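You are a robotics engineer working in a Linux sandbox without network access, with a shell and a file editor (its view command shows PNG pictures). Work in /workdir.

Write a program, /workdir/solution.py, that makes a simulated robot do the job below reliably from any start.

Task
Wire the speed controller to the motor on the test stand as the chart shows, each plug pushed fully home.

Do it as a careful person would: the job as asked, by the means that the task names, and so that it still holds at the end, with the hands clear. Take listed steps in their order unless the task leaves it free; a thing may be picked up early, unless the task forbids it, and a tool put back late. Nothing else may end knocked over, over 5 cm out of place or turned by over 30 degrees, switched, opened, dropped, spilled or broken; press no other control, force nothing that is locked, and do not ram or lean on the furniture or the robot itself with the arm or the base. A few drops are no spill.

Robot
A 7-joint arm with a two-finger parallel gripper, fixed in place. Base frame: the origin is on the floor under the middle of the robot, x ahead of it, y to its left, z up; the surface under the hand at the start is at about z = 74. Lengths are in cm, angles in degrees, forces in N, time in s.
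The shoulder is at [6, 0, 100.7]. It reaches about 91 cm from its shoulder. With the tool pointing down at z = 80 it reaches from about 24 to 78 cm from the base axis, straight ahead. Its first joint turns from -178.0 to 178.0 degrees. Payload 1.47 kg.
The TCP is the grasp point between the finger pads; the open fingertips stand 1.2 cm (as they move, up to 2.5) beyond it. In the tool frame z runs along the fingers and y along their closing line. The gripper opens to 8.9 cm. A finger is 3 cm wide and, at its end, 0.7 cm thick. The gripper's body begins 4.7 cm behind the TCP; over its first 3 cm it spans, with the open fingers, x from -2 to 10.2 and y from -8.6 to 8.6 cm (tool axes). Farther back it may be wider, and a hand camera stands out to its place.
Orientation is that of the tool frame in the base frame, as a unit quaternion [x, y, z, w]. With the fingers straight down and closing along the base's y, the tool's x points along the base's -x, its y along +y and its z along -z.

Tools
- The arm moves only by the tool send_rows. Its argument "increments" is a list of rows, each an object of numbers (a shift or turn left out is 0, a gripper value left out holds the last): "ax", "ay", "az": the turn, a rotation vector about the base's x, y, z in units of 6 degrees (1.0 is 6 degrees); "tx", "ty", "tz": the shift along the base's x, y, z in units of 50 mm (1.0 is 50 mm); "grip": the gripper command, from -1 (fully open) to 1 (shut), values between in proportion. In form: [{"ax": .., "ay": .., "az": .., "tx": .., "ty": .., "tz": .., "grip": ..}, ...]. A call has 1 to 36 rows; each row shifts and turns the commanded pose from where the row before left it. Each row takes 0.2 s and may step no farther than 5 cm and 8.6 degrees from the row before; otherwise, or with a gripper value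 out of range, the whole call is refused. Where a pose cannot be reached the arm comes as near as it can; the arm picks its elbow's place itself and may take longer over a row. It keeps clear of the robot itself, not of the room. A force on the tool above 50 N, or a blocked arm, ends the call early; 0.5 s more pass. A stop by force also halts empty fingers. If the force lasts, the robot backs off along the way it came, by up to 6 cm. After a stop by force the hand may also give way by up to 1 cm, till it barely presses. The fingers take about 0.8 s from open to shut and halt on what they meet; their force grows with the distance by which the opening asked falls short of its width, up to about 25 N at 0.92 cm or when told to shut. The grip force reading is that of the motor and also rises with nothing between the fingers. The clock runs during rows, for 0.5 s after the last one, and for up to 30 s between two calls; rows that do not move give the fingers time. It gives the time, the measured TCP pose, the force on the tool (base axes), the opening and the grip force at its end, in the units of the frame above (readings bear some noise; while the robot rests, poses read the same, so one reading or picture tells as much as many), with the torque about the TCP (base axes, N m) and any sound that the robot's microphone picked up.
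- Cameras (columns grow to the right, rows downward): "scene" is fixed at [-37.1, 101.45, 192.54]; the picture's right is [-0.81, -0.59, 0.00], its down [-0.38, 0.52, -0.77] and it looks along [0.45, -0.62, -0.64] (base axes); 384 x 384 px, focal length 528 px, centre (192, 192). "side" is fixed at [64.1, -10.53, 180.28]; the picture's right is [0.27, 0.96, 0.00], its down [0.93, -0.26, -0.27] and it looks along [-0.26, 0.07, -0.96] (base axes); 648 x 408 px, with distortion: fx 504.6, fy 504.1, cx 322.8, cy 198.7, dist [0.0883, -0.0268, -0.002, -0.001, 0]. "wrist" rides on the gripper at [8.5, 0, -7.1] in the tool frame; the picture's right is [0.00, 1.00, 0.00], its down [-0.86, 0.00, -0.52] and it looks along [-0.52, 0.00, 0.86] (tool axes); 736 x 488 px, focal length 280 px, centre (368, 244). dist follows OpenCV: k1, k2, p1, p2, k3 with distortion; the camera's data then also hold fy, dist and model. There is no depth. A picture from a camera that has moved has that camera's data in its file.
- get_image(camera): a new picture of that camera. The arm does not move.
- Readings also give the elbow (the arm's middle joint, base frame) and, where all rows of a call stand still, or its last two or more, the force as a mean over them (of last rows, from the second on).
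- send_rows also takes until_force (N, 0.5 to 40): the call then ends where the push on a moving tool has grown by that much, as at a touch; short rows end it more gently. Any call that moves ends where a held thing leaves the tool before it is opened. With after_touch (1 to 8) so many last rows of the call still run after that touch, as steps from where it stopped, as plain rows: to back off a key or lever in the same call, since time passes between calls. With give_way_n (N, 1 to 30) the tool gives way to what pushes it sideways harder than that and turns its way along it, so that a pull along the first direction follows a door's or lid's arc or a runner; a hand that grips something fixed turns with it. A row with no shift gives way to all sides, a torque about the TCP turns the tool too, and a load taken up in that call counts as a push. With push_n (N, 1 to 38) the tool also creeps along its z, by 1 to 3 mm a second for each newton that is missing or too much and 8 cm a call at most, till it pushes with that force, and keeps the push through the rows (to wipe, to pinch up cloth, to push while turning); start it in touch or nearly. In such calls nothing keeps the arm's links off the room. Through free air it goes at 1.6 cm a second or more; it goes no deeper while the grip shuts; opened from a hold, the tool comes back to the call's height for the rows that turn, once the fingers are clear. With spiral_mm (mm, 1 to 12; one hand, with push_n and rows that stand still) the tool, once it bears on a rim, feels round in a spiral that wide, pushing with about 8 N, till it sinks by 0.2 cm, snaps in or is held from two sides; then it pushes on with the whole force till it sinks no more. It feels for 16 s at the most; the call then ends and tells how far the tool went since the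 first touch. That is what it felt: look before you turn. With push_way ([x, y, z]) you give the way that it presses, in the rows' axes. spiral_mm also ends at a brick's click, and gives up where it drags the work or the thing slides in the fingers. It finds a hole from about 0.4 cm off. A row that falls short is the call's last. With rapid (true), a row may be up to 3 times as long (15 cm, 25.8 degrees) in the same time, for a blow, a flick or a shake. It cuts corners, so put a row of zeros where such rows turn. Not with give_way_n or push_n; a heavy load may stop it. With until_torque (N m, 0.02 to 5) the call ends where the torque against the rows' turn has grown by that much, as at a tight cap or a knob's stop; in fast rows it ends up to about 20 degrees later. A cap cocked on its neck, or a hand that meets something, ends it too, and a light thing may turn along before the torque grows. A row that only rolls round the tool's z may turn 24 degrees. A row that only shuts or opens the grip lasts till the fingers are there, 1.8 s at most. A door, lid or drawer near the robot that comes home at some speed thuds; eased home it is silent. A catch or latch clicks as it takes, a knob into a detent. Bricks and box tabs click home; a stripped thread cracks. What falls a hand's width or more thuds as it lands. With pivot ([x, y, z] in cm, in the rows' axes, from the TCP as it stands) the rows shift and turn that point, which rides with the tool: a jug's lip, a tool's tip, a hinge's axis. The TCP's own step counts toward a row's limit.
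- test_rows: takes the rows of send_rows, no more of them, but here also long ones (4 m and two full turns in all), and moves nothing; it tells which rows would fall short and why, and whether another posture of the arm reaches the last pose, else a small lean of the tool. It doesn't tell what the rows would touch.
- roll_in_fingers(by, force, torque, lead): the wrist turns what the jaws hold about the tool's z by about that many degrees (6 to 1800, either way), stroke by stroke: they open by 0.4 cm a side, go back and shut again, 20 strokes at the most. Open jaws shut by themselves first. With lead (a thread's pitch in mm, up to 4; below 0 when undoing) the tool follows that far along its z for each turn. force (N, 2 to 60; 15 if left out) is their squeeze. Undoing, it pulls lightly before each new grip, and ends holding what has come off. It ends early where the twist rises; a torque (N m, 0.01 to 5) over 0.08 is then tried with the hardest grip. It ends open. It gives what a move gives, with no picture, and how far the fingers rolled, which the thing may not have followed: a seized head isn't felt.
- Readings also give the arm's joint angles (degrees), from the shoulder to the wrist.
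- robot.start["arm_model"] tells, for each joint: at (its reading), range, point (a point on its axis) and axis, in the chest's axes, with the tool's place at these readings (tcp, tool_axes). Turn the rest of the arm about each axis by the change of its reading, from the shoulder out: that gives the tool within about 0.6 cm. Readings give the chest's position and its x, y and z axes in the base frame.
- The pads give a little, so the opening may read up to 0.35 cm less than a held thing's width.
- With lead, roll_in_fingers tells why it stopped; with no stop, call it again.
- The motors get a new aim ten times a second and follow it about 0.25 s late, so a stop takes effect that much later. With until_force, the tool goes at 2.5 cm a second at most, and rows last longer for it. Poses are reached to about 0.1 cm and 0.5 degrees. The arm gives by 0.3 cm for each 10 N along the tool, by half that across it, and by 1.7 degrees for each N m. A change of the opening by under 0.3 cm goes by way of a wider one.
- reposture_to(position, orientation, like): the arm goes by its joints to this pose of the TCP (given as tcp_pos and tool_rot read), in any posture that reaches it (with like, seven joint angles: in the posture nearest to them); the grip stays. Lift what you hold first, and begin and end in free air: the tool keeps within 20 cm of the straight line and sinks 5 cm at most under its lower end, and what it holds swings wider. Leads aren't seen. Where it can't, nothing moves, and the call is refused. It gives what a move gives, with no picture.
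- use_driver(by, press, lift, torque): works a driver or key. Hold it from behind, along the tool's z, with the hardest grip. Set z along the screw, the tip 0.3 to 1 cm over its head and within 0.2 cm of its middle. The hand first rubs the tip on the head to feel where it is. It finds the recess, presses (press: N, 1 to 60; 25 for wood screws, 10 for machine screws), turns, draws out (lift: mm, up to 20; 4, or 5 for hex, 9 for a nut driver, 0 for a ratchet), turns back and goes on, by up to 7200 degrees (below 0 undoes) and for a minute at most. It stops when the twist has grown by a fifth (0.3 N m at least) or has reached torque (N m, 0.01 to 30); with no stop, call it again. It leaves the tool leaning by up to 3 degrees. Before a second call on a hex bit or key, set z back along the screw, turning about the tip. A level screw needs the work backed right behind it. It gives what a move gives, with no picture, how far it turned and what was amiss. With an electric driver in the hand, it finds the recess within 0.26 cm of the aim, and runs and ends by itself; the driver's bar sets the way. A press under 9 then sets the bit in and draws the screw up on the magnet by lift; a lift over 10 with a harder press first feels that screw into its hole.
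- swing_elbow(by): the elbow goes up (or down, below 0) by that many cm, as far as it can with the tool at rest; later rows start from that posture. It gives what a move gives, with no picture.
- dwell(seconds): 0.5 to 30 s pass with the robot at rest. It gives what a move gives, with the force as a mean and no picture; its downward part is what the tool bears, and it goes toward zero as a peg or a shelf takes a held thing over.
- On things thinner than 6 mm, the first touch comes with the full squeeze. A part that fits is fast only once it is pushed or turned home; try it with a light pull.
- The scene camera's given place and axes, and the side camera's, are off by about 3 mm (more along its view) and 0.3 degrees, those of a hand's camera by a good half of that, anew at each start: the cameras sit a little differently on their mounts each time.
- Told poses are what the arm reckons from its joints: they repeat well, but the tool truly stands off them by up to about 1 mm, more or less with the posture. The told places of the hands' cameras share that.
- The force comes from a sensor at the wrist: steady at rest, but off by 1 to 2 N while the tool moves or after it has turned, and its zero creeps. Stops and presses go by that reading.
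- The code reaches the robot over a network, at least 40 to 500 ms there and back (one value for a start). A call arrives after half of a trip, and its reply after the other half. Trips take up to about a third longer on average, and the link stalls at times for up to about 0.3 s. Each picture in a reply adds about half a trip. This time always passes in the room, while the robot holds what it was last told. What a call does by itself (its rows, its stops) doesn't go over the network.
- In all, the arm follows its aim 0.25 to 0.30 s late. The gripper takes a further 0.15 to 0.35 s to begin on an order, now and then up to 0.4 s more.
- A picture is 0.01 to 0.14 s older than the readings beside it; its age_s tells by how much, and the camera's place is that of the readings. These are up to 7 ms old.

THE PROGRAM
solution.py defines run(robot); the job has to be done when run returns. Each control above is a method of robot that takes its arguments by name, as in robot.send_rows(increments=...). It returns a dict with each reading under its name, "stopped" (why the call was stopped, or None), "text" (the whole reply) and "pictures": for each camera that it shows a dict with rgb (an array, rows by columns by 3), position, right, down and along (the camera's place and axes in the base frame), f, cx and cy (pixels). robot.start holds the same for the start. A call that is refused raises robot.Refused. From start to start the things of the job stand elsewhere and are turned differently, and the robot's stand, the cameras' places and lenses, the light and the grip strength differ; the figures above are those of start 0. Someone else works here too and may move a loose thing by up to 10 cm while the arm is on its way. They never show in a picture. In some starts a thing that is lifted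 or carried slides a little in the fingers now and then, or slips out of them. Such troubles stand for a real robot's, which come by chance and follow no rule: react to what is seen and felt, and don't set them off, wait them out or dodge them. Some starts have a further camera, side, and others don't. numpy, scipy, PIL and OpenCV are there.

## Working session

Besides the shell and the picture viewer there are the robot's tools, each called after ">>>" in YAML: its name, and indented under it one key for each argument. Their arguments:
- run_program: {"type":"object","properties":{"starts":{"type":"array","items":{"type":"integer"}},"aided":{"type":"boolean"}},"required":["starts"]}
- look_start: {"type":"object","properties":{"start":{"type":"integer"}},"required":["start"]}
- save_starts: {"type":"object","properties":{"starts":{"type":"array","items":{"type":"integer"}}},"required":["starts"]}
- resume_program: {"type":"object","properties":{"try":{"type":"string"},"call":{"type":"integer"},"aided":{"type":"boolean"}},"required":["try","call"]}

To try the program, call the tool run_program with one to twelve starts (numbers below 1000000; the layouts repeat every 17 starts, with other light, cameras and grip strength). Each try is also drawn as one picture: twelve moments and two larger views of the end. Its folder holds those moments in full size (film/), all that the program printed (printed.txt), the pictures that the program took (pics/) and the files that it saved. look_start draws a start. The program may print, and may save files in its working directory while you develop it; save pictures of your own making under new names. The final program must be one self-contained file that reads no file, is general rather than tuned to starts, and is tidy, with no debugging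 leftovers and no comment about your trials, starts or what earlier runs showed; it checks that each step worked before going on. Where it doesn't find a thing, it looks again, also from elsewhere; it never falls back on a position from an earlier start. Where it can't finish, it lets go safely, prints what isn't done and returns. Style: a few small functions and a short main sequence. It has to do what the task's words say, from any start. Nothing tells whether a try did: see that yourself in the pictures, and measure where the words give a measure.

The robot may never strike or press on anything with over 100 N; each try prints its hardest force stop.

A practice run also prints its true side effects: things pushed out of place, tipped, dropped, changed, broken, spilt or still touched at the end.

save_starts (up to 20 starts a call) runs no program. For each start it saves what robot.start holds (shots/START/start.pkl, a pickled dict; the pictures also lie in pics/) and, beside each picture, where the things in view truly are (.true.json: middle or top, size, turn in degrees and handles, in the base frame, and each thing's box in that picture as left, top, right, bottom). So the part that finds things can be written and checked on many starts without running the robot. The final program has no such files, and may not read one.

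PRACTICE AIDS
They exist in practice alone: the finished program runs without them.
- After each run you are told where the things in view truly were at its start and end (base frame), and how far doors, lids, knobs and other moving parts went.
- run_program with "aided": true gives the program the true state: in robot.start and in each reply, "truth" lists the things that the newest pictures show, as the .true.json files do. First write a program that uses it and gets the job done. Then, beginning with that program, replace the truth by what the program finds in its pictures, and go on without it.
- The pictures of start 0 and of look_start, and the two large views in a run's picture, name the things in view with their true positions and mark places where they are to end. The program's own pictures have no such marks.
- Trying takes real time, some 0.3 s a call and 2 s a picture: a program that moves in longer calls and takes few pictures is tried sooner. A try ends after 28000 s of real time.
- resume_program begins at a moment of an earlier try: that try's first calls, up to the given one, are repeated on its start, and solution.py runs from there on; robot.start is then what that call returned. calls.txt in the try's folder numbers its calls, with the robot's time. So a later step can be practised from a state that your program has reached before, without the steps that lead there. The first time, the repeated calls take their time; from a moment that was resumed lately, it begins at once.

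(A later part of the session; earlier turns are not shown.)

```bash
cd /workdir && wc -l src/*.py solution.py && cat src/a_head.py && cat src/b_view.py
```

```text
   176 src/a_head.py
   376 src/b_view.py
   185 src/c_arm.py
   748 src/d_plan.py
  1534 solution.py
  3019 total
"""Wire the speed controller to the motor as the chart shows.

The plugs lie flat and the sockets face up, so each plug is gripped with the hand leaning
along it, tipped upright and pushed home. A plug that cannot be gripped that way where it
lies is taken to a free spot and gripped anew there. Lengths are in cm, angles in degrees, forces in N.
"""
from collections import Counter
from contextlib import suppress
from dataclasses import dataclass, replace
from itertools import product

import cv2
import numpy as np
from scipy import ndimage
from scipy.optimize import least_squares
from scipy.spatial.transform import Rotation

UP = np.array([0.0, 0.0, 1.0])
TABLE = 74.0

# Leads
HUES = {"blue": (220, 18), "yellow": (48, 12), "orange": (22, 10)}
BODY, PIN = 2.4, 1.0
BULLET_SECTION, SENSOR_SECTION = (1.1, 1.1), (1.7, 1.0)
SLACK_SPAN = (15.0, 19.5)
SEATING_FORCE, FLUSH = 21, 0.13

# Test stand; the sockets are listed from the motor's end to the controller's
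LABELS = {"motor": ("C", "B", "A", "sensor"), "controller": ("sensor", "C", "B", "A")}
SOCKET_PITCH, BLOCK_HEIGHT = 3.3, 3.0
PLATES = ((-5.5, 11.8), (-20.2, 20.2), (0.0, 0.8))
BLOCKS = ((-3.1, 1.5), (-17.5, 17.5), (0.0, BLOCK_HEIGHT))
ROW = ((-0.9, 0.9), (-16.2, 16.2), (BLOCK_HEIGHT, 7.0))
MACHINES = ((3.4, 11.0), (-17.5, 17.5), (0.0, 6.5))
FIXED_WIRES = ((1.5, 4.0), (-16.0, 16.0), (0.0, 2.5))
SEATED_PLUG = ((-0.75, 0.75), (-0.9, 0.9), (0.0, 3.5))
CHART_BOARD = ((0.0, 20.0), (-21.0, 21.0), (-20.0, 20.0))

# The free strip of table before the stand; heights at which the hand clears all leads and a lead hangs free
LANE, CRUISE, HOIST = -14.0, 28.0, 33.0

# Hand, in tool axes
FINGER_END, FINGER_HALF, FULL_OPENING = 2.5, 1.5, 8.9
CAMERA_AT, CAMERA_ALONG = np.array([8.5, 0.0, -7.0]), np.array([-0.52, 0.0, 0.855])
SHOULDER, WRIST_BEHIND, WRIST_OFFSET = np.array([6.0, 0.0, 100.7]), 24.7, 7.6

# Grips: leans with which a plug can be stood upright, and leans that only serve to move it
PLUGGING_LEANS, MOVING_LEANS = (55, 48), (0, 20, -20, 40, -40)
HOVER, SKIM = 0.45, 0.15

ROUNDS, TRIES_PER_LEAD = 3, 10


class Setback(Exception):
    """A step did not work out and may be tried afresh."""


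# ---------------------------------------------------------------- geometry

def turned(yaw, pitch=0.0, roll=0.0):
    return Rotation.from_euler("ZYX", [yaw, pitch, roll], degrees=True).as_matrix()


def bearing(vector):
    return float(np.degrees(np.arctan2(vector[1], vector[0])))


def nearest_turn(angle, to=0.0):
    return to + (angle - to + 180) % 360 - 180


def apart(a, b):
    return float(np.linalg.norm(np.subtract(a, b)))


def lattice(xs, ys, zs):
    return np.array(list(product(xs, ys, zs)), float)


def sheet(origin, axes, xs, ys, step):
    """A grid of points in a frame's xy plane; rows run along x and columns along y."""
    x, y = np.meshgrid(np.arange(xs[0], xs[1] + step / 2, step),
                       np.arange(ys[0], ys[1] + step / 2, step), indexing="ij")
    return origin + x[..., None] * axes[:, 0] + y[..., None] * axes[:, 1]


def ramp(value, low, high):
    return np.clip((value - low) / (high - low), 0, 1)


def largest_patch(mask):
    labels, count = ndimage.label(mask)
    return labels == 1 + np.bincount(labels.ravel())[1:].argmax() if count else mask


@dataclass
class Pose:
    """A tool pose with a level closing line.

    heading points to the camera's side and counts on past 180 as the wrist winds up;
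    tilt leans the fingers from straight down toward that side.
    """
    at: np.ndarray
    heading: float
    tilt: float

    @property
    def axes(self):
        return turned(self.heading, -self.tilt, 180)

    @property
    def stretch(self):
        """How far the wrist joint is from the shoulder; the arm spans 14 to 65."""
        *across, along = (SHOULDER - self.at) @ self.axes
        return np.hypot(np.hypot(*across) - WRIST_OFFSET, along + WRIST_BEHIND)

    def shifted(self, by):
        return replace(self, at=self.at + by)


def pose_with(tool_point, place, heading, tilt):
    """The pose that brings a point riding with the tool to a place."""
    pose = Pose(place, heading, tilt)
    return pose.shifted(-pose.axes @ tool_point)


def viewpoint(target, distance, heading, tilt):
    return pose_with(CAMERA_AT + distance * CAMERA_ALONG, target, heading, tilt)


@dataclass
class Plug:
    """A plug's body: x runs toward the pin and y across its width."""
    colour: str
    at: np.ndarray
    yaw: float
    pitch: float = 0.0
    roll: float = 0.0
    match: float = 0.0

    @property
    def axes(self):
        return turned(self.yaw, self.pitch, self.roll)

    @property
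    def section(self):
        return SENSOR_SECTION if self.colour == "black" else BULLET_SECTION

    @property
    def on_edge(self):
        return abs(np.sin(np.radians(self.roll))) > 0.7

    @property
    def width(self):
        return self.section[int(self.on_edge)]

    @property
    def height(self):
        return self.section[1 - self.on_edge]

    @property
    def tip(self):
        return self.ahead(BODY / 2 + PIN)

    def ahead(self, by):
        return self.at + by * self.axes[:, 0]

    def flat_on(self, z):
        return replace(self, at=np.r_[self.at[:2], z + self.height / 2], pitch=0.0)

    def resting_on(self, z):
        """The plug taken as lying flat, unless its lead plainly tips or lifts it."""
        level = abs(self.pitch) < (14 if self.colour == "black" else 7)
        return self.flat_on(z) if level and self.at[2] < z + self.height / 2 + 0.7 else self


# ---------------------------------------------------------------- pictures

def light_in(rgb):
    """A picture's tint, from the hand's white body at its lower edge, times its brightness."""
    white = np.median(np.array_split(rgb[-14:], 3, axis=1)[1], axis=(0, 1)) + 1
    return white / white[1] * (np.median(rgb[..., 1]) + 1) / 105


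class View:
    """A picture of the hand camera; mount corrects the camera's told place and axes, and light its colours."""

    def __init__(self, picture, tcp, tool_axes, opening, mount, light):
        self.picture = picture
        self.rgb = cv2.GaussianBlur((picture["rgb"] / light).astype(np.float32), (0, 0), 0.6)
        self.hue, self.saturation, self.value = cv2.split(cv2.cvtColor(self.rgb, cv2.COLOR_RGB2HSV))
        self.centre = np.array([picture["cx"], picture["cy"]]) - 0.5
        self.remount(mount)
        self.clear = self.past_hand(tcp, tool_axes, opening / 2)
        self.masks = {}

    def remount(self, mount):
        told = np.column_stack([self.picture[name] for name in ("right", "down", "along")])
        self.at = self.picture["position"] + told @ mount[:3]
        self.axes = told @ turned(*mount[3:6])

    def pixels(self, points):
        local = (points - self.at) @ self.axes
        return self.centre + self.picture["f"] * local[..., :2] / np.maximum(local[..., 2:], 0.1)

    def on_level(self, pixels, z):
        slopes = (pixels - self.centre) / self.picture["f"]
        rays = slopes @ self.axes[:, :2].T + self.axes[:, 2]
        return self.at + rays * ((z - self.at[2]) / np.minimum(rays[..., 2], -1e-3))[..., None]

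    def sample(self, image, points):
        where = self.pixels(points).astype(np.float32)
        return cv2.remap(image.astype(np.float32), where, None, cv2.INTER_LINEAR)

    def beside(self, bodies):
        """0 where convex bodies, given by their corners, show, and 1 elsewhere."""
        image = np.ones(self.value.shape, np.float32)
        for corners in bodies:
            cv2.fillConvexPoly(image, cv2.convexHull(self.pixels(corners).round().astype(np.int32)), 0)
        return image

    def past_hand(self, tcp, tool_axes, gap):
        """1 where the room shows, 0 where the hand hides it."""
        end = FINGER_END - (2 * gap / FULL_OPENING) ** 2
        pad = lattice((-1.6, 1.65), (gap - 0.08, gap + 0.8), (-1.5, end + 0.1))
        rib = lattice((-1.0, 1.0), (gap, gap + 1.45), (-1.5, end - 0.4))
        link = np.r_[lattice((-1.5, 1.7), (gap, gap + 2.0), (-1.2, -4.5)),
                     lattice((-1.5, 1.2), (gap + 6.0,), (-3.0, -4.5))]
        clear = self.beside(tcp + (part * [1, side, 1]) @ tool_axes.T
                            for part in (pad, rib, link) for side in (-1, 1))
        clear[int(0.88 * len(clear)):] = 0
        return clear

    def mask(self, colour):
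        """How much of each pixel has a lead's colour."""
        if colour not in self.masks:
            self.masks[colour] = self.clear * (self.dark() if colour == "black" else self.tinted(colour))
        return self.masks[colour]

    def dark(self):
        """Black plastic is much darker than its surroundings or, where it shines, greyer."""
        light = self.value / (ndimage.grey_closing(cv2.blur(self.value, (5, 5)), size=71) + 1)
        coolness = np.clip(128 + 150 * np.log(self.rgb + 4) @ [-0.5, -0.5, 1], 0, 255)
        cooler = coolness - ndimage.grey_opening(cv2.medianBlur(coolness.round().astype(np.uint8), 71), size=101)
        matt = ramp(light, 0.42, 0.22) * ramp(self.saturation * light, 0.2, 0.13)
        shiny = ramp(light, 1.05, 0.9) * ramp(cooler, 6, 15)
        plate_hue = np.select([abs(self.hue - 225) < 105, abs(self.hue - 70) > 50], [1, 0.6])
        plates = ramp(cv2.blur(self.saturation * plate_hue, (3, 3)), 0.17, 0.27)
        plates = np.maximum(plates, cv2.dilate(ndimage.grey_opening(plates, size=5), np.ones((5, 5))))
        return np.maximum(matt, shiny) * (1 - plates)

    def strength(self, colour):
        hue, spread = HUES[colour]
        return self.saturation * (abs(self.hue - hue) < spread) * (self.value > 25)

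    def tinted(self, colour):
        strength = self.strength(colour)
        near_core = cv2.dilate((strength > 0.56).astype(np.uint8), np.ones((5, 5)))
        return near_core * (ramp(strength, 0.15, 0.68) if colour == "blue" else ramp(strength, 0.4, 0.78))

    def wire(self, colour, stand):
        """1 where a lead shows on the table, however thin and pale."""
        shows = self.strength(colour) > 0.3 if colour == "blue" else self.mask(colour) > 0.5
        if colour == "black":
            shows &= ~ndimage.binary_dilation(sum(self.wire(other, stand) for other in HUES), iterations=5)
        return shows * self.clear * self.beside(stand.corners(box) for box in (PLATES, ROW, MACHINES))

    def bare(self, stand):
        """True where a pixel looks like most of the table in front of the stand."""
        table_points = sheet(stand.at, stand.axes, (-20, -5), (-45, 45), 0.5)
        smooth = np.log(cv2.blur(self.rgb, (3, 3)) + 2)
        tint = smooth - smooth.mean(axis=2, keepdims=True)
        shown = self.sample(self.clear, table_points) > 0.9
        usual = np.median(self.sample(tint, table_points)[shown], axis=0)
        return (np.linalg.norm(tint - usual, axis=2) < 0.11) & (self.mask("black") < 0.4) & (self.clear > 0)


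# ---------------------------------------------------------------- the stand and the chart

class Stand:
    """The two socket blocks. The frame sits on the table midway along the row of sockets,
    with x toward the motor and the controller behind them and y toward the controller."""

    def __init__(self, blocks, top):
        self.blocks, self.top = np.reshape(blocks, (2, 3)), top
        self.table = top - BLOCK_HEIGHT
        self.yaw = bearing(self.blocks[1] - self.blocks[0]) - 90
        self.at, self.axes = np.r_[self.blocks[:, :2].mean(axis=0), self.table], turned(self.yaw)
        self.sockets = {(unit, label): np.array([x, y, top]) + (k - 1.5) * SOCKET_PITCH * turned(yaw)[:, 1]
                        for unit, (x, y, yaw) in zip(LABELS, self.blocks)
                        for k, label in enumerate(LABELS[unit])}

    def place(self, x, y, z=0.0):
        return self.at + self.axes @ [x, y, z]

    def local(self, points):
        return (points - self.at) @ self.axes

    def corners(self, box):
        return self.at + lattice(*box) @ self.axes.T


def spot_stand(view, table):
    """The stand's rough place, from its red and blue plates and the blocks on them."""
    points = sheet(table * UP, np.eye(3), (20, 85), (-65, 65), 0.2)
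    hue, saturation, _ = cv2.split(cv2.cvtColor(view.sample(view.rgb * view.clear[..., None], points),
                                                cv2.COLOR_RGB2HSV))
    plates = []
    for plate_hue in (2, 210):
        mask = (abs(nearest_turn(hue - plate_hue)) < 13) & (saturation > 0.28) & (saturation < 0.68)
        mask = ndimage.binary_opening(mask, np.ones((4, 4)))
        mask &= largest_patch(ndimage.binary_dilation(mask, iterations=12))
        if mask.sum() < 800:
            return None
        plates.append(np.array(cv2.minAreaRect(points[mask][:, :2].astype(np.float32))[0]))
    yaw = bearing(plates[1] - plates[0]) - 90
    blocks = [spot_block(view, np.r_[plate, table + BLOCK_HEIGHT], yaw) for plate in plates]
    if min(score for score, _ in blocks) < 0.5:
        return None
    motor, controller = (middle for _, middle in blocks)
    yaw = bearing(controller - motor) - 90
    return Stand([[*motor[:2], yaw], [*controller[:2], yaw]], table + BLOCK_HEIGHT)


def spot_block(view, near, yaw):
    """Match a block's light top with its four dark sockets; gives the score and the row's middle."""
    x, y, _ = sheet(0, np.eye(3), (-1.4, 2.4), (-7.6, 7.6), 0.1).transpose(2, 0, 1)
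    holes = np.hypot(x, y % SOCKET_PITCH - SOCKET_PITCH / 2) < 0.35
    pattern = ((x < 1.55) & (abs(y) < 6.95) & ~holes).astype(np.float32)
    found = []
    for angle in yaw + np.arange(-12, 13, 1.5):
        points = sheet(near, turned(angle), (-12, 6), (-13, 13), 0.1)
        edges = [cv2.GaussianBlur(image, (0, 0), 1.5) - cv2.GaussianBlur(image, (0, 0), 6)
                 for image in (view.sample(view.rgb.min(axis=2), points), pattern)]
        _, score, _, (column, row) = cv2.minMaxLoc(cv2.matchTemplate(*edges, cv2.TM_CCOEFF_NORMED))
        found.append((score, points[row + 14, column + 76]))
    return max(found, key=lambda entry: entry[0])


def hole_middle(view, near, axes):
    """The middle of the empty socket close to a place, or None if it is not in plain view."""
    for _ in range(3):
        points = sheet(near, axes, (-1.1, 1.1), (-0.8, 0.8), 0.025)
        light = view.sample(view.rgb.min(axis=2), points)
        high, low = np.percentile(light, [60, 1])
        if view.sample(view.clear, points).min() < 1 or low > 0.75 * high - 1:
            return None
        weight = ramp((high - light) / (high - low), 0.3, 0.7)
        near = np.tensordot(weight, points, 2) / weight.sum()
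    return near if weight.sum() - weight[2:-2, 2:-2].sum() < 0.5 else None


def calibrate(views, stand):
    """Fit the blocks and the camera's mount together to the sockets seen from several sides."""
    sightings = []
    for view, (name, place) in product(views, stand.sockets.items()):
        middle = hole_middle(view, place, stand.axes)
        if middle is not None:
            sightings.append((view, name, view.pixels(middle)))
    if any(sum(name[0] == unit for _, name, _ in sightings) < 6 for unit in LABELS):
        raise Setback("too few sockets are in view")

    def misfit(values):
        sockets = Stand(values[6:12], values[12]).sockets
        for view, arm_error in zip(views, values[13:].reshape(-1, 3)):
            view.remount(values)
            view.at += arm_error
        errors = [view.pixels(sockets[name]) - pixel for view, name, pixel in sightings]
        return np.r_[np.ravel(errors), 3 * values[:6], 8 * values[13:]]

    start = np.r_[np.zeros(6), stand.blocks.ravel(), stand.top, np.zeros(3 * len(views))]
    fit = least_squares(misfit, start, loss="soft_l1", f_scale=0.5)
    if np.median(abs(fit.fun)) > 0.6:
        raise Setback("the sockets do not fit the stand")
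    return Stand(fit.x[6:12], fit.x[12]), fit.x[:6]


def chart_line(view, colour, stand):
    """The picture points where a coloured line of the chart ends, the motor's end first."""
    mask = view.mask(colour) > 0.4
    labels, count = ndimage.label(ndimage.binary_dilation(mask, iterations=5))
    lines = []
    for label in range(1, count + 1):
        pixels = np.argwhere(mask & (labels == label))[:, ::-1]
        x, y, _ = stand.local(view.on_level(pixels, stand.table)).T
        if len(pixels) > 100 and x.min() > 13:
            thickness, length = np.sqrt(np.linalg.eigvalsh(np.cov(pixels.T)))
            if length > 8 * thickness:
                lines.append(pixels[np.argsort(y)])
    if not lines:
        raise Setback(f"the chart's {colour} line is not in view")
    tenths = np.array_split(max(lines, key=len), 10)
    return np.array([tenths[0].mean(axis=0), tenths[-1].mean(axis=0)])


def triangulate(views, pixels, near):
    fit = least_squares(lambda point: np.ravel([view.pixels(point) for view in views]) - np.ravel(pixels), near)
    if abs(fit.fun).max() > 4:
        raise Setback("the pictures of the chart disagree")
    return fit.x


class Chart:
    """Which sockets each lead joins, and where the chart's board stands."""

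    def __init__(self, views, stand):
        lines = np.array([[chart_line(view, colour, stand) for view in views] for colour in HUES])
        ends = np.array([[triangulate(views, line[:, end], stand.place(25, 0, 10)) for end in (0, 1)]
                         for line in lines])
        downward = np.argsort(-ends[..., 2], axis=0)
        steps = np.diff(np.take_along_axis(ends, downward[..., None], axis=0), axis=0).reshape(-1, 3)
        if np.ptp(steps, axis=0).max() > 1.5 or steps[:, 2].max() > -1.5:
            raise Setback("the chart's lines do not end in even rows")
        self.wiring = {"black": {unit: "sensor" for unit in LABELS}}
        for colour, row in zip(HUES, np.argsort(downward, axis=0)):
            self.wiring[colour] = {unit: "ABC"[k] for unit, k in zip(LABELS, row)}
        self.at = ends.mean(axis=(0, 1))
        yaw = bearing((ends[:, 1] - ends[:, 0]).sum(axis=0)) - 90
        back, _, up = ((ends.reshape(-1, 3) - self.at) @ turned(yaw)).T
        self.axes = turned(yaw, np.degrees(np.arctan(back @ up / (up @ up))))


# ---------------------------------------------------------------- plugs

def plug_pattern(section, yaw, step):
    """Weights that sum to 1 over a plug's body and lead when nothing lies round them."""
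    x, y, _ = sheet(0, turned(-yaw), (-3, 3), (-3, 3), step).transpose(2, 0, 1)
    half = section[0] / 2
    body = (abs(x) < BODY / 2) & (abs(y) < half)
    lead = (x < -BODY / 2 - 0.3) & (x > -BODY / 2 - 1.5) & (abs(y) < 0.2)
    flanks = (abs(x) < BODY / 2) & (abs(abs(y) - half - 0.7) < 0.2)
    ends = (abs(abs(x) - BODY / 2 - 0.8) < 0.3) & (abs(abs(y) - half) < 0.15)
    parts = ((1.1, body & (abs(y) > 0.25)), (-0.4, body), (0.3, lead), (-0.5, lead[::-1, ::-1]),
             (-0.6, flanks), (-0.6, ends))
    return sum(weight * part / part.sum() for weight, part in parts).astype(np.float32)


def spot_plugs(view, colour, stand):
    """Likely loose plugs of a colour; match is high for a clear one amid bare table."""
    step, yaws = 0.125, np.arange(0, 360, 15)
    points = sheet(stand.place(0, 0, 0.55), stand.axes, (-21.5, 16), (-58, 58), step)
    off_stand = view.beside(stand.corners(box) for box in (ROW, FIXED_WIRES, MACHINES))
    mask = view.sample(view.mask(colour) * off_stand, points)
    section = Plug(colour, stand.at, 0).section
    scores = np.array([cv2.filter2D(mask, -1, plug_pattern(section, yaw, step)) for yaw in yaws])
    best = scores.max(axis=0)
    amid_table = ramp(cv2.blur(view.sample(view.bare(stand), points), (49, 49)), -0.5, 0.5)
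    amid_table *= ramp(cv2.blur(view.sample(view.beside([stand.corners(PLATES)]), points), (17, 17)), -1.1, 0.4)
    peaks = np.argwhere((best > 0.3) & (best == ndimage.maximum_filter(best, 15)))
    plugs = []
    for i, j in sorted(map(tuple, peaks), key=lambda peak: -best[peak] * amid_table[peak])[:5]:
        guess = Plug(colour, points[i, j], stand.yaw + yaws[scores[:, i, j].argmax()])
        plug = fit_either_way([view], guess, (1, 1, 0, 20, 0, 0))
        if all(apart(plug.at, other.at) > 0.8 for other in plugs):
            plugs.append(replace(plug, match=plug.match * amid_table[i, j]))
    return sorted(plugs, key=lambda plug: -plug.match)


def cover(outline, pixels, blur=1.3):
    """How far each pixel lies within the convex hull of some picture points."""
    hull = outline[cv2.convexHull(outline.astype(np.float32), returnPoints=False)[:, 0]]
    normals = (np.roll(hull, -1, axis=0) - hull) @ [[0, -1], [1, 0]]
    normals /= np.linalg.norm(normals, axis=1, keepdims=True) + 1e-9
    outside = (normals @ pixels.T - (normals * hull).sum(axis=1, keepdims=True)).max(axis=0)
    return 0.5 - 0.5 * np.tanh(outside / blur)


def silhouette(plug, view, pixels, seen):
    """The plug as its colour's mask would show it; the metal pin may count in or not."""
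    def ring(x, radius):
        return [[x, radius * np.cos(a), radius * np.sin(a)] for a in np.arange(8) * np.pi / 4]

    axes, (y, z) = plug.axes, np.array(plug.section) / 2
    body = np.r_[lattice((-BODY / 2, BODY / 2), (0.1 - y, y - 0.1), (-z, z)),
                 lattice((-BODY / 2, BODY / 2), (-y, y), (0.1 - z, z - 0.1))]
    sleeve = np.array(ring(-BODY / 2 + 0.2, 0.42) + ring(-BODY / 2 - 1.9, 0.2))
    pin = lattice((BODY / 2, BODY / 2 + PIN), (0.3 - y, y - 0.3), (-0.23, 0.23))
    body, sleeve, pin = (cover(view.pixels(plug.at + part @ axes.T), pixels) for part in (body, sleeve, pin))
    pin_in_front = ramp((view.at - plug.ahead(BODY / 2)) @ axes[:, 0], -1, 1)
    plastic = np.maximum(body, sleeve) * (1 - pin * pin_in_front)
    metal = np.minimum(pin, 1 - plastic)
    return plastic + metal * np.clip(metal @ (seen - plastic) / (metal @ metal + 1), 0, plug.colour == "black")


def fit_plug(views, guess, slack):
    """Fit a plug's outline to pictures. slack gives the expected error of the guess along the
    plug, across it and off its top, and in yaw, pitch and roll; 0 keeps that part fixed."""
    slack, frame = np.array(slack, float), turned(guess.yaw, guess.pitch)
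    windows = []
    for view in views:
        radius = 2.8 * view.picture["f"] / ((guess.at - view.at) @ view.axes[:, 2])
        offsets = lattice(*[np.linspace(-1, 1, 71)] * 2, [0])[:, :2]
        pixels = view.pixels(guess.at) + radius * offsets[np.hypot(*offsets.T) < 1]
        seen, clear = (ndimage.map_coordinates(image, pixels.T[::-1], order=1)
                       for image in (view.mask(guess.colour), view.clear))
        windows.append((view, pixels[clear > 0.99], seen[clear > 0.99]))

    def varied(values):
        change = np.zeros(6)
        change[slack > 0] = values * slack[slack > 0]
        return Plug(guess.colour, guess.at + frame @ change[:3], *(change[3:] + (guess.yaw, guess.pitch, guess.roll)))

    def misfit(values):
        plug = varied(values)
        return np.concatenate([silhouette(plug, view, pixels, seen) - seen for view, pixels, seen in windows] + [values])

    plug = varied(least_squares(misfit, np.zeros(np.count_nonzero(slack)), ftol=1e-4, max_nfev=30).x)
    overlaps = []
    for view, pixels, seen in windows:
        drawn = silhouette(plug, view, pixels, seen)
        overlaps.append(np.minimum(drawn, seen).sum() / max(np.maximum(drawn, seen).sum(), 250))
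    return replace(plug, match=min(overlaps))


def fit_either_way(views, guess, slack):
    rolls = (0, 60, 120) if guess.colour == "black" else (0,)
    fits = [fit_plug(views, replace(guess, yaw=guess.yaw + turn, roll=roll), slack)
            for turn, roll in product((0, 180), rolls)]
    return max(fits, key=lambda plug: plug.match)


def past_edge(plug, xs, share, step):
    """Points level with a plug's top, counted from its front edge, over a share of its width."""
    axes, half = turned(plug.yaw, plug.pitch), share * plug.width / 2
    return sheet(plug.ahead(BODY / 2) + plug.height / 2 * axes[:, 2], axes, xs, (-half, half), step)


def hidden_share(plug, view):
    """How much of a plug's front edge has another lead right beside it, which may hide the true edge."""
    others = sum(view.strength(colour) > 0.45 for colour in HUES if colour != plug.colour)
    others = others + (view.mask("black") > 0.8) * (plug.colour != "black")
    return (view.sample(others, past_edge(plug, (0.1, 0.3), 0.8, 0.05)).mean(axis=0) > 0.5).mean()


def slide_of(plug, view):
    """How far a held plug's body reaches past where it is expected to end, or None if that is unclear."""
    step = 0.025
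    points = past_edge(plug, (-4.5, 3.0), 0.7 if plug.colour == "black" else 1.1, step)
    red, green, blue = view.sample(view.rgb, points).transpose(2, 0, 1)
    warmth, yellowish = np.log((red + 8) / (blue + 8)), green - blue > 0.58 * (red - blue)
    if plug.colour == "black":
        profile = -np.log(green.mean(axis=1) + 30)
    elif plug.colour == "blue":
        profile = -warmth.min(axis=1)
    else:
        profile = np.where(yellowish == (plug.colour == "yellow"), warmth, np.minimum(warmth, 0.25)).max(axis=1)
    drops = np.correlate(profile, np.r_[np.full(40, 1 / 40), np.full(20, -1 / 20)])
    slides = np.arange(len(drops)) * step - 3.5
    best = np.argmax(drops * np.interp(slides, (-3.5, 0, 2.5), (0.5, 1, 0.2)))
    return slides[best] if drops[best] > 0.2 else None
```

```bash
cd /workdir && cat src/c_arm.py && cat dev/wrap.py && cat dev/build.sh && cat dev/ed.py
```

```text
# ---------------------------------------------------------------- the arm

def easy_pose(at, heading, tilt=0):
    """A pose near the given one that neither folds, stretches nor winds up the arm."""
    facing, radius = bearing(at), np.clip(np.hypot(*at[:2]), 31 - tilt / 4, 56 - tilt / 4)
    return Pose(turned(facing) @ [radius, 0, at[2]], np.clip(heading, facing - 155, facing + 155), tilt)


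def over(pose, z, tilt=0):
    return easy_pose(np.r_[pose.at[:2], z], pose.heading, tilt)


def steps(start, goals, shift, turn):
    """Poses on the way through the goals, each within a shift and a turn of the one before."""
    poses = []
    for goal in goals:
        way, swing, tip = goal.at - start.at, goal.heading - start.heading, goal.tilt - start.tilt
        count = int(max(np.linalg.norm(way) / shift, np.hypot(swing, tip) / turn)) + 1
        poses += [Pose(start.at + part * way, start.heading + part * swing, start.tilt + part * tip)
                  for part in np.arange(1, count + 1) / count]
        start = goal
    return poses


class Arm:
    def __init__(self, robot):
        self.robot, self.reading = robot, robot.start
        self.mount, self.lights, self.sounds = np.zeros(6), [], set()

    @property
    def axes(self):
        return Rotation.from_quat(self.reading["tool_rot"]).as_matrix()

    @property
    def pose(self):
        at, axes = np.array(self.reading["tcp_pos"], float), self.axes
        heading = nearest_turn(bearing(axes[:, 1]) + 90, bearing(at) - self.reading["joint angles"][-1])
        return Pose(at, heading, np.degrees(np.arctan2(axes[2, 0], -axes[2, 2])))

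    @property
    def opening(self):
        return self.reading["width"]

    @property
    def is_contorted(self):
        """Whether the elbow has swung far to one side or the wrist is bent backward."""
        joints = self.reading["joint angles"]
        return abs(joints[2]) > 35 or joints[5] < -10

    @property
    def is_folded(self):
        """Whether the elbow is bent too far for the arm to hold a push steadily."""
        return self.reading["joint angles"][3] > 168

    def place_of(self, tool_point):
        return self.pose.at + self.axes @ tool_point

    def call(self, control, **arguments):
        try:
            self.reading = getattr(self.robot, control)(**arguments)
        except self.robot.Refused as refusal:
            raise Setback(f"the robot refused a move ({refusal})") from refusal
        return self.listen(self.reading)

    def listen(self, reply):
        self.sounds |= {sound for sound in ("snap", "pop") if sound in reply["text"].partition("heard")[2]}
        return reply

    def heard(self, sound):
        """Whether a sound has come since this was last asked."""
        came = sound in self.sounds
        self.sounds.discard(sound)
        return came

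    def rows(self, goals, shift, turn):
        rows, at, axes = [], self.pose.at, self.axes
        for pose in steps(self.pose, goals, shift, turn):
            step = np.r_[(pose.at - at) / 5, Rotation.from_matrix(pose.axes @ axes.T).as_rotvec(degrees=True) / 6]
            parts = int(6 * np.linalg.norm(step[3:]) / (turn + 0.1)) + 1
            rows += [dict(zip(("tx", "ty", "tz", "ax", "ay", "az"), (step / parts).tolist()))] * parts
            at, axes = pose.at, pose.axes
        return rows

    def can_reach(self, *goals):
        try:
            return "every row is in reach" in self.robot.test_rows(increments=self.rows(goals, 15, 35))["text"]
        except self.robot.Refused:
            return False

    def first_way(self, ways):
        """The first of several ways that the arm can follow to its end."""
        for way in ways:
            if self.can_reach(*way):
                return way
        raise Setback("the arm has no way there")

    def is_at(self, goal):
        here = self.pose
        return apart(here.at, goal.at) < 1 and np.hypot(here.heading - goal.heading, here.tilt - goal.tilt) < 5

    def move(self, *goals, pace=3.5, **limits):
        poses = steps(self.pose, goals, pace, 7)
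        for first in range(0, len(poses), 32):
            part = poses[first:first + 32]
            if self.call("send_rows", increments=self.rows(part, 4.9, 8.4), **limits)["stopped"]:
                raise Setback(self.reading["stopped"])
            if not self.is_at(part[-1]):
                raise Setback("the arm fell short")

    def settle(self, *goals, **manner):
        """Move, then take out what the arm is left off the last goal."""
        self.move(*goals, **manner)
        self.call("dwell", seconds=0.5)
        self.move(goals[-1])

    def edge(self, *goals):
        """Move in small steps close to the table."""
        self.move(*goals, pace=0.15, until_force=15)

    def feel(self, way, force, pace=0.12):
        """Shift the tool until it meets a force; True if it did."""
        count = min(int(np.linalg.norm(way) / pace) + 1, 36)
        row = dict(zip(("tx", "ty", "tz"), (way / count / 5).tolist()))
        return bool(self.call("send_rows", increments=[row] * count, until_force=force)["stopped"])

    def straighten(self, goal):
        """Go to a pose by the joints, with the elbow as nearly upright as it can be."""
        facing = bearing(goal.at)
        self.call("reposture_to", position=goal.at.tolist(),
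                  orientation=Rotation.from_matrix(goal.axes).as_quat().tolist(),
                  like=[facing, -20, 0, 120, 0, 70, float(np.clip(facing - goal.heading, -160, 160))])

    def unfold(self):
        """Straighten the arm where its joints have most room."""
        facing = bearing(self.pose.at)
        for step in (self.move, self.straighten):
            with suppress(Setback):
                step(Pose(turned(facing) @ [45, 0, TABLE + HOIST], facing, 0))

    def fly(self, goal):
        """Rise, and cross over to a pose high above the table."""
        here = self.pose
        if here.at[2] < goal.at[2] - 4:
            tops = over(here, goal.at[2]), here.shifted((goal.at - here.at) * UP), over(here, goal.at[2], -30)
            with suppress(Setback):
                self.move(*self.first_way([here.shifted(4 * UP), top] for top in tops), pace=4.5)
        for _ in range(2):
            with suppress(Setback):
                self.move(goal, pace=4.5)
            with suppress(Setback):
                if self.is_contorted or not self.is_at(goal):
                    self.straighten(goal)
                if self.is_at(goal):
                    return
            self.unfold()
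        self.move(goal, pace=4.5)

    def grip(self, opening):
        if opening < FULL_OPENING or self.opening < FULL_OPENING - 0.2:
            self.call("send_rows", increments=[{"grip": 1 - 2 * opening / FULL_OPENING}, {}])

    def loosen(self, by=0.35):
        self.grip(min(self.opening + by, FULL_OPENING))

    def shut_turned(self, turn, pivot):
        """Turn about a point by a rotation vector, shut the fingers, and turn back."""
        for sense in (1, -1):
            row = dict(zip(("ax", "ay", "az"), (sense * turn / 8 / 6).tolist()))
            self.call("send_rows", increments=[row] * 8, pivot=(pivot - self.pose.at).tolist())
            self.grip(0)

    def look(self):
        self.call("dwell", seconds=0.5)
        picture = self.listen(self.robot.get_image(camera="wrist"))["pictures"]["wrist"]
        self.lights.append(light_in(picture["rgb"]))
        return View(picture, self.pose.at, self.axes, self.opening, self.mount, np.mean(self.lights, axis=0))

    def look_from(self, poses):
        views = []
        for pose in poses:
            self.move(pose)
            views.append(self.look())
        return views




# ======== development wrapper
import pickle as _pk, traceback as _tb
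np.set_printoptions(precision=2, suppress=True, linewidth=250, legacy="1.25")
_S = dict(n=0, pic=0, t=0, last=None, sb=[])
import re as _re
def note(*a):
    s = " ".join(str(x) for x in a).replace("array", "").replace("\n", " ")
    s = _re.sub(r"(\d\.\d\d)\d+", r"\1", s)
    if s.startswith("SETBACK"): _S["sb"].append(f"c{_S['n']} " + s[8:70])
    with open("log.txt", "a") as f: f.write(f"[c{_S['n']} p{_S['pic']-1} t{_S['t']:.0f}] {s}\n")
_rng = np.random.default_rng()
def pick(options):
    o = options[_rng.integers(len(options))]; note("pick", o); return o
def peek(camera="scene"): _S["spy"].get_image(camera=camera); note("peek")
_init = Setback.__init__
def _noted(s, *a): Exception.__init__(s, *a); note("raised", str(a[0])[:110])
Setback.__init__ = _noted
class _Spy:
    def __init__(s, r): s._r = r; s.start = r.start; s.Refused = r.Refused; _S["last"] = r.start; _S["spy"] = s
    def __getattr__(s, name):
        def f(**k):
            try: out = getattr(s._r, name)(**k)
            except s._r.Refused as e:
                open("moves.txt", "a").write(f"c{_S['n']} {name} REFUSED {e}\n"); raise
            _S["n"] += 1
            if name == "get_image":
                P = dict(out["pictures"][k["camera"]]); l = _S["last"]
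                P.update(tcp=np.array(l["tcp_pos"]), R=Rotation.from_quat(l["tool_rot"]).as_matrix(), width=l["width"], truth=out.get("truth"), q=l["joint angles"], call=_S["n"])
                P["png"] = cv2.imencode(".png", P.pop("rgb"))[1]
                _pk.dump(P, open(f"p{_S['pic']:03d}.pkl", "wb")); _S["pic"] += 1
                near = [(t["centre"], t["yaw"], t["tilt"]) for t in out.get("truth") or [] if "plug" in t["name"] and apart(t["centre"][:2], l["tcp_pos"][:2]) < 7]
                open("moves.txt", "a").write(f"c{_S['n']} pic {_S['pic']-1} {near}\n")
            elif name == "test_rows":
                open("moves.txt", "a").write(f"c{_S['n']} test {out['text'][:200]!r}\n")
            else:
                _S["last"] = out; _S["t"] = out["time"]
                heard = _re.findall("heard.*", out["text"])
                kk = {a: b for a, b in k.items() if a not in ("increments", "position", "orientation", "like")}
                open("moves.txt", "a").write(f"c{_S['n']} {name} {len(k.get('increments', []))} {kk} t{out['time']} {out['tcp_pos']} F{out['ft_force']} w{out['width']} q{[round(x) for x in out['joint angles']]} {heard or ''} {out['stopped'] or ''}\n")
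                if heard and "snap" not in heard[0]: note("HEARD", heard)
            return out
        return f
_run = run
def run(robot):
    try: _run(_Spy(robot))
    except Exception: note(_tb.format_exc()); print(_tb.format_exc()[-600:])
    print("pics", _S["pic"], "setbacks", len(_S["sb"]))
#!/bin/bash
cd /workdir
if [ "$1" = final ]; then cat src/*.py | grep -v '^ *note(' > solution.py; else cat src/*.py dev/wrap.py > solution.py; fi
python3 -c "import solution" && wc -l solution.py
def sub(f,a,b):
    s=open(f).read(); assert s.count(a)==1,(f,a,s.count(a)); open(f,'w').write(s.replace(a,b))
A,B,C,D,W='src/a_head.py','src/b_view.py','src/c_arm.py','src/d_plan.py','dev/wrap.py'
```

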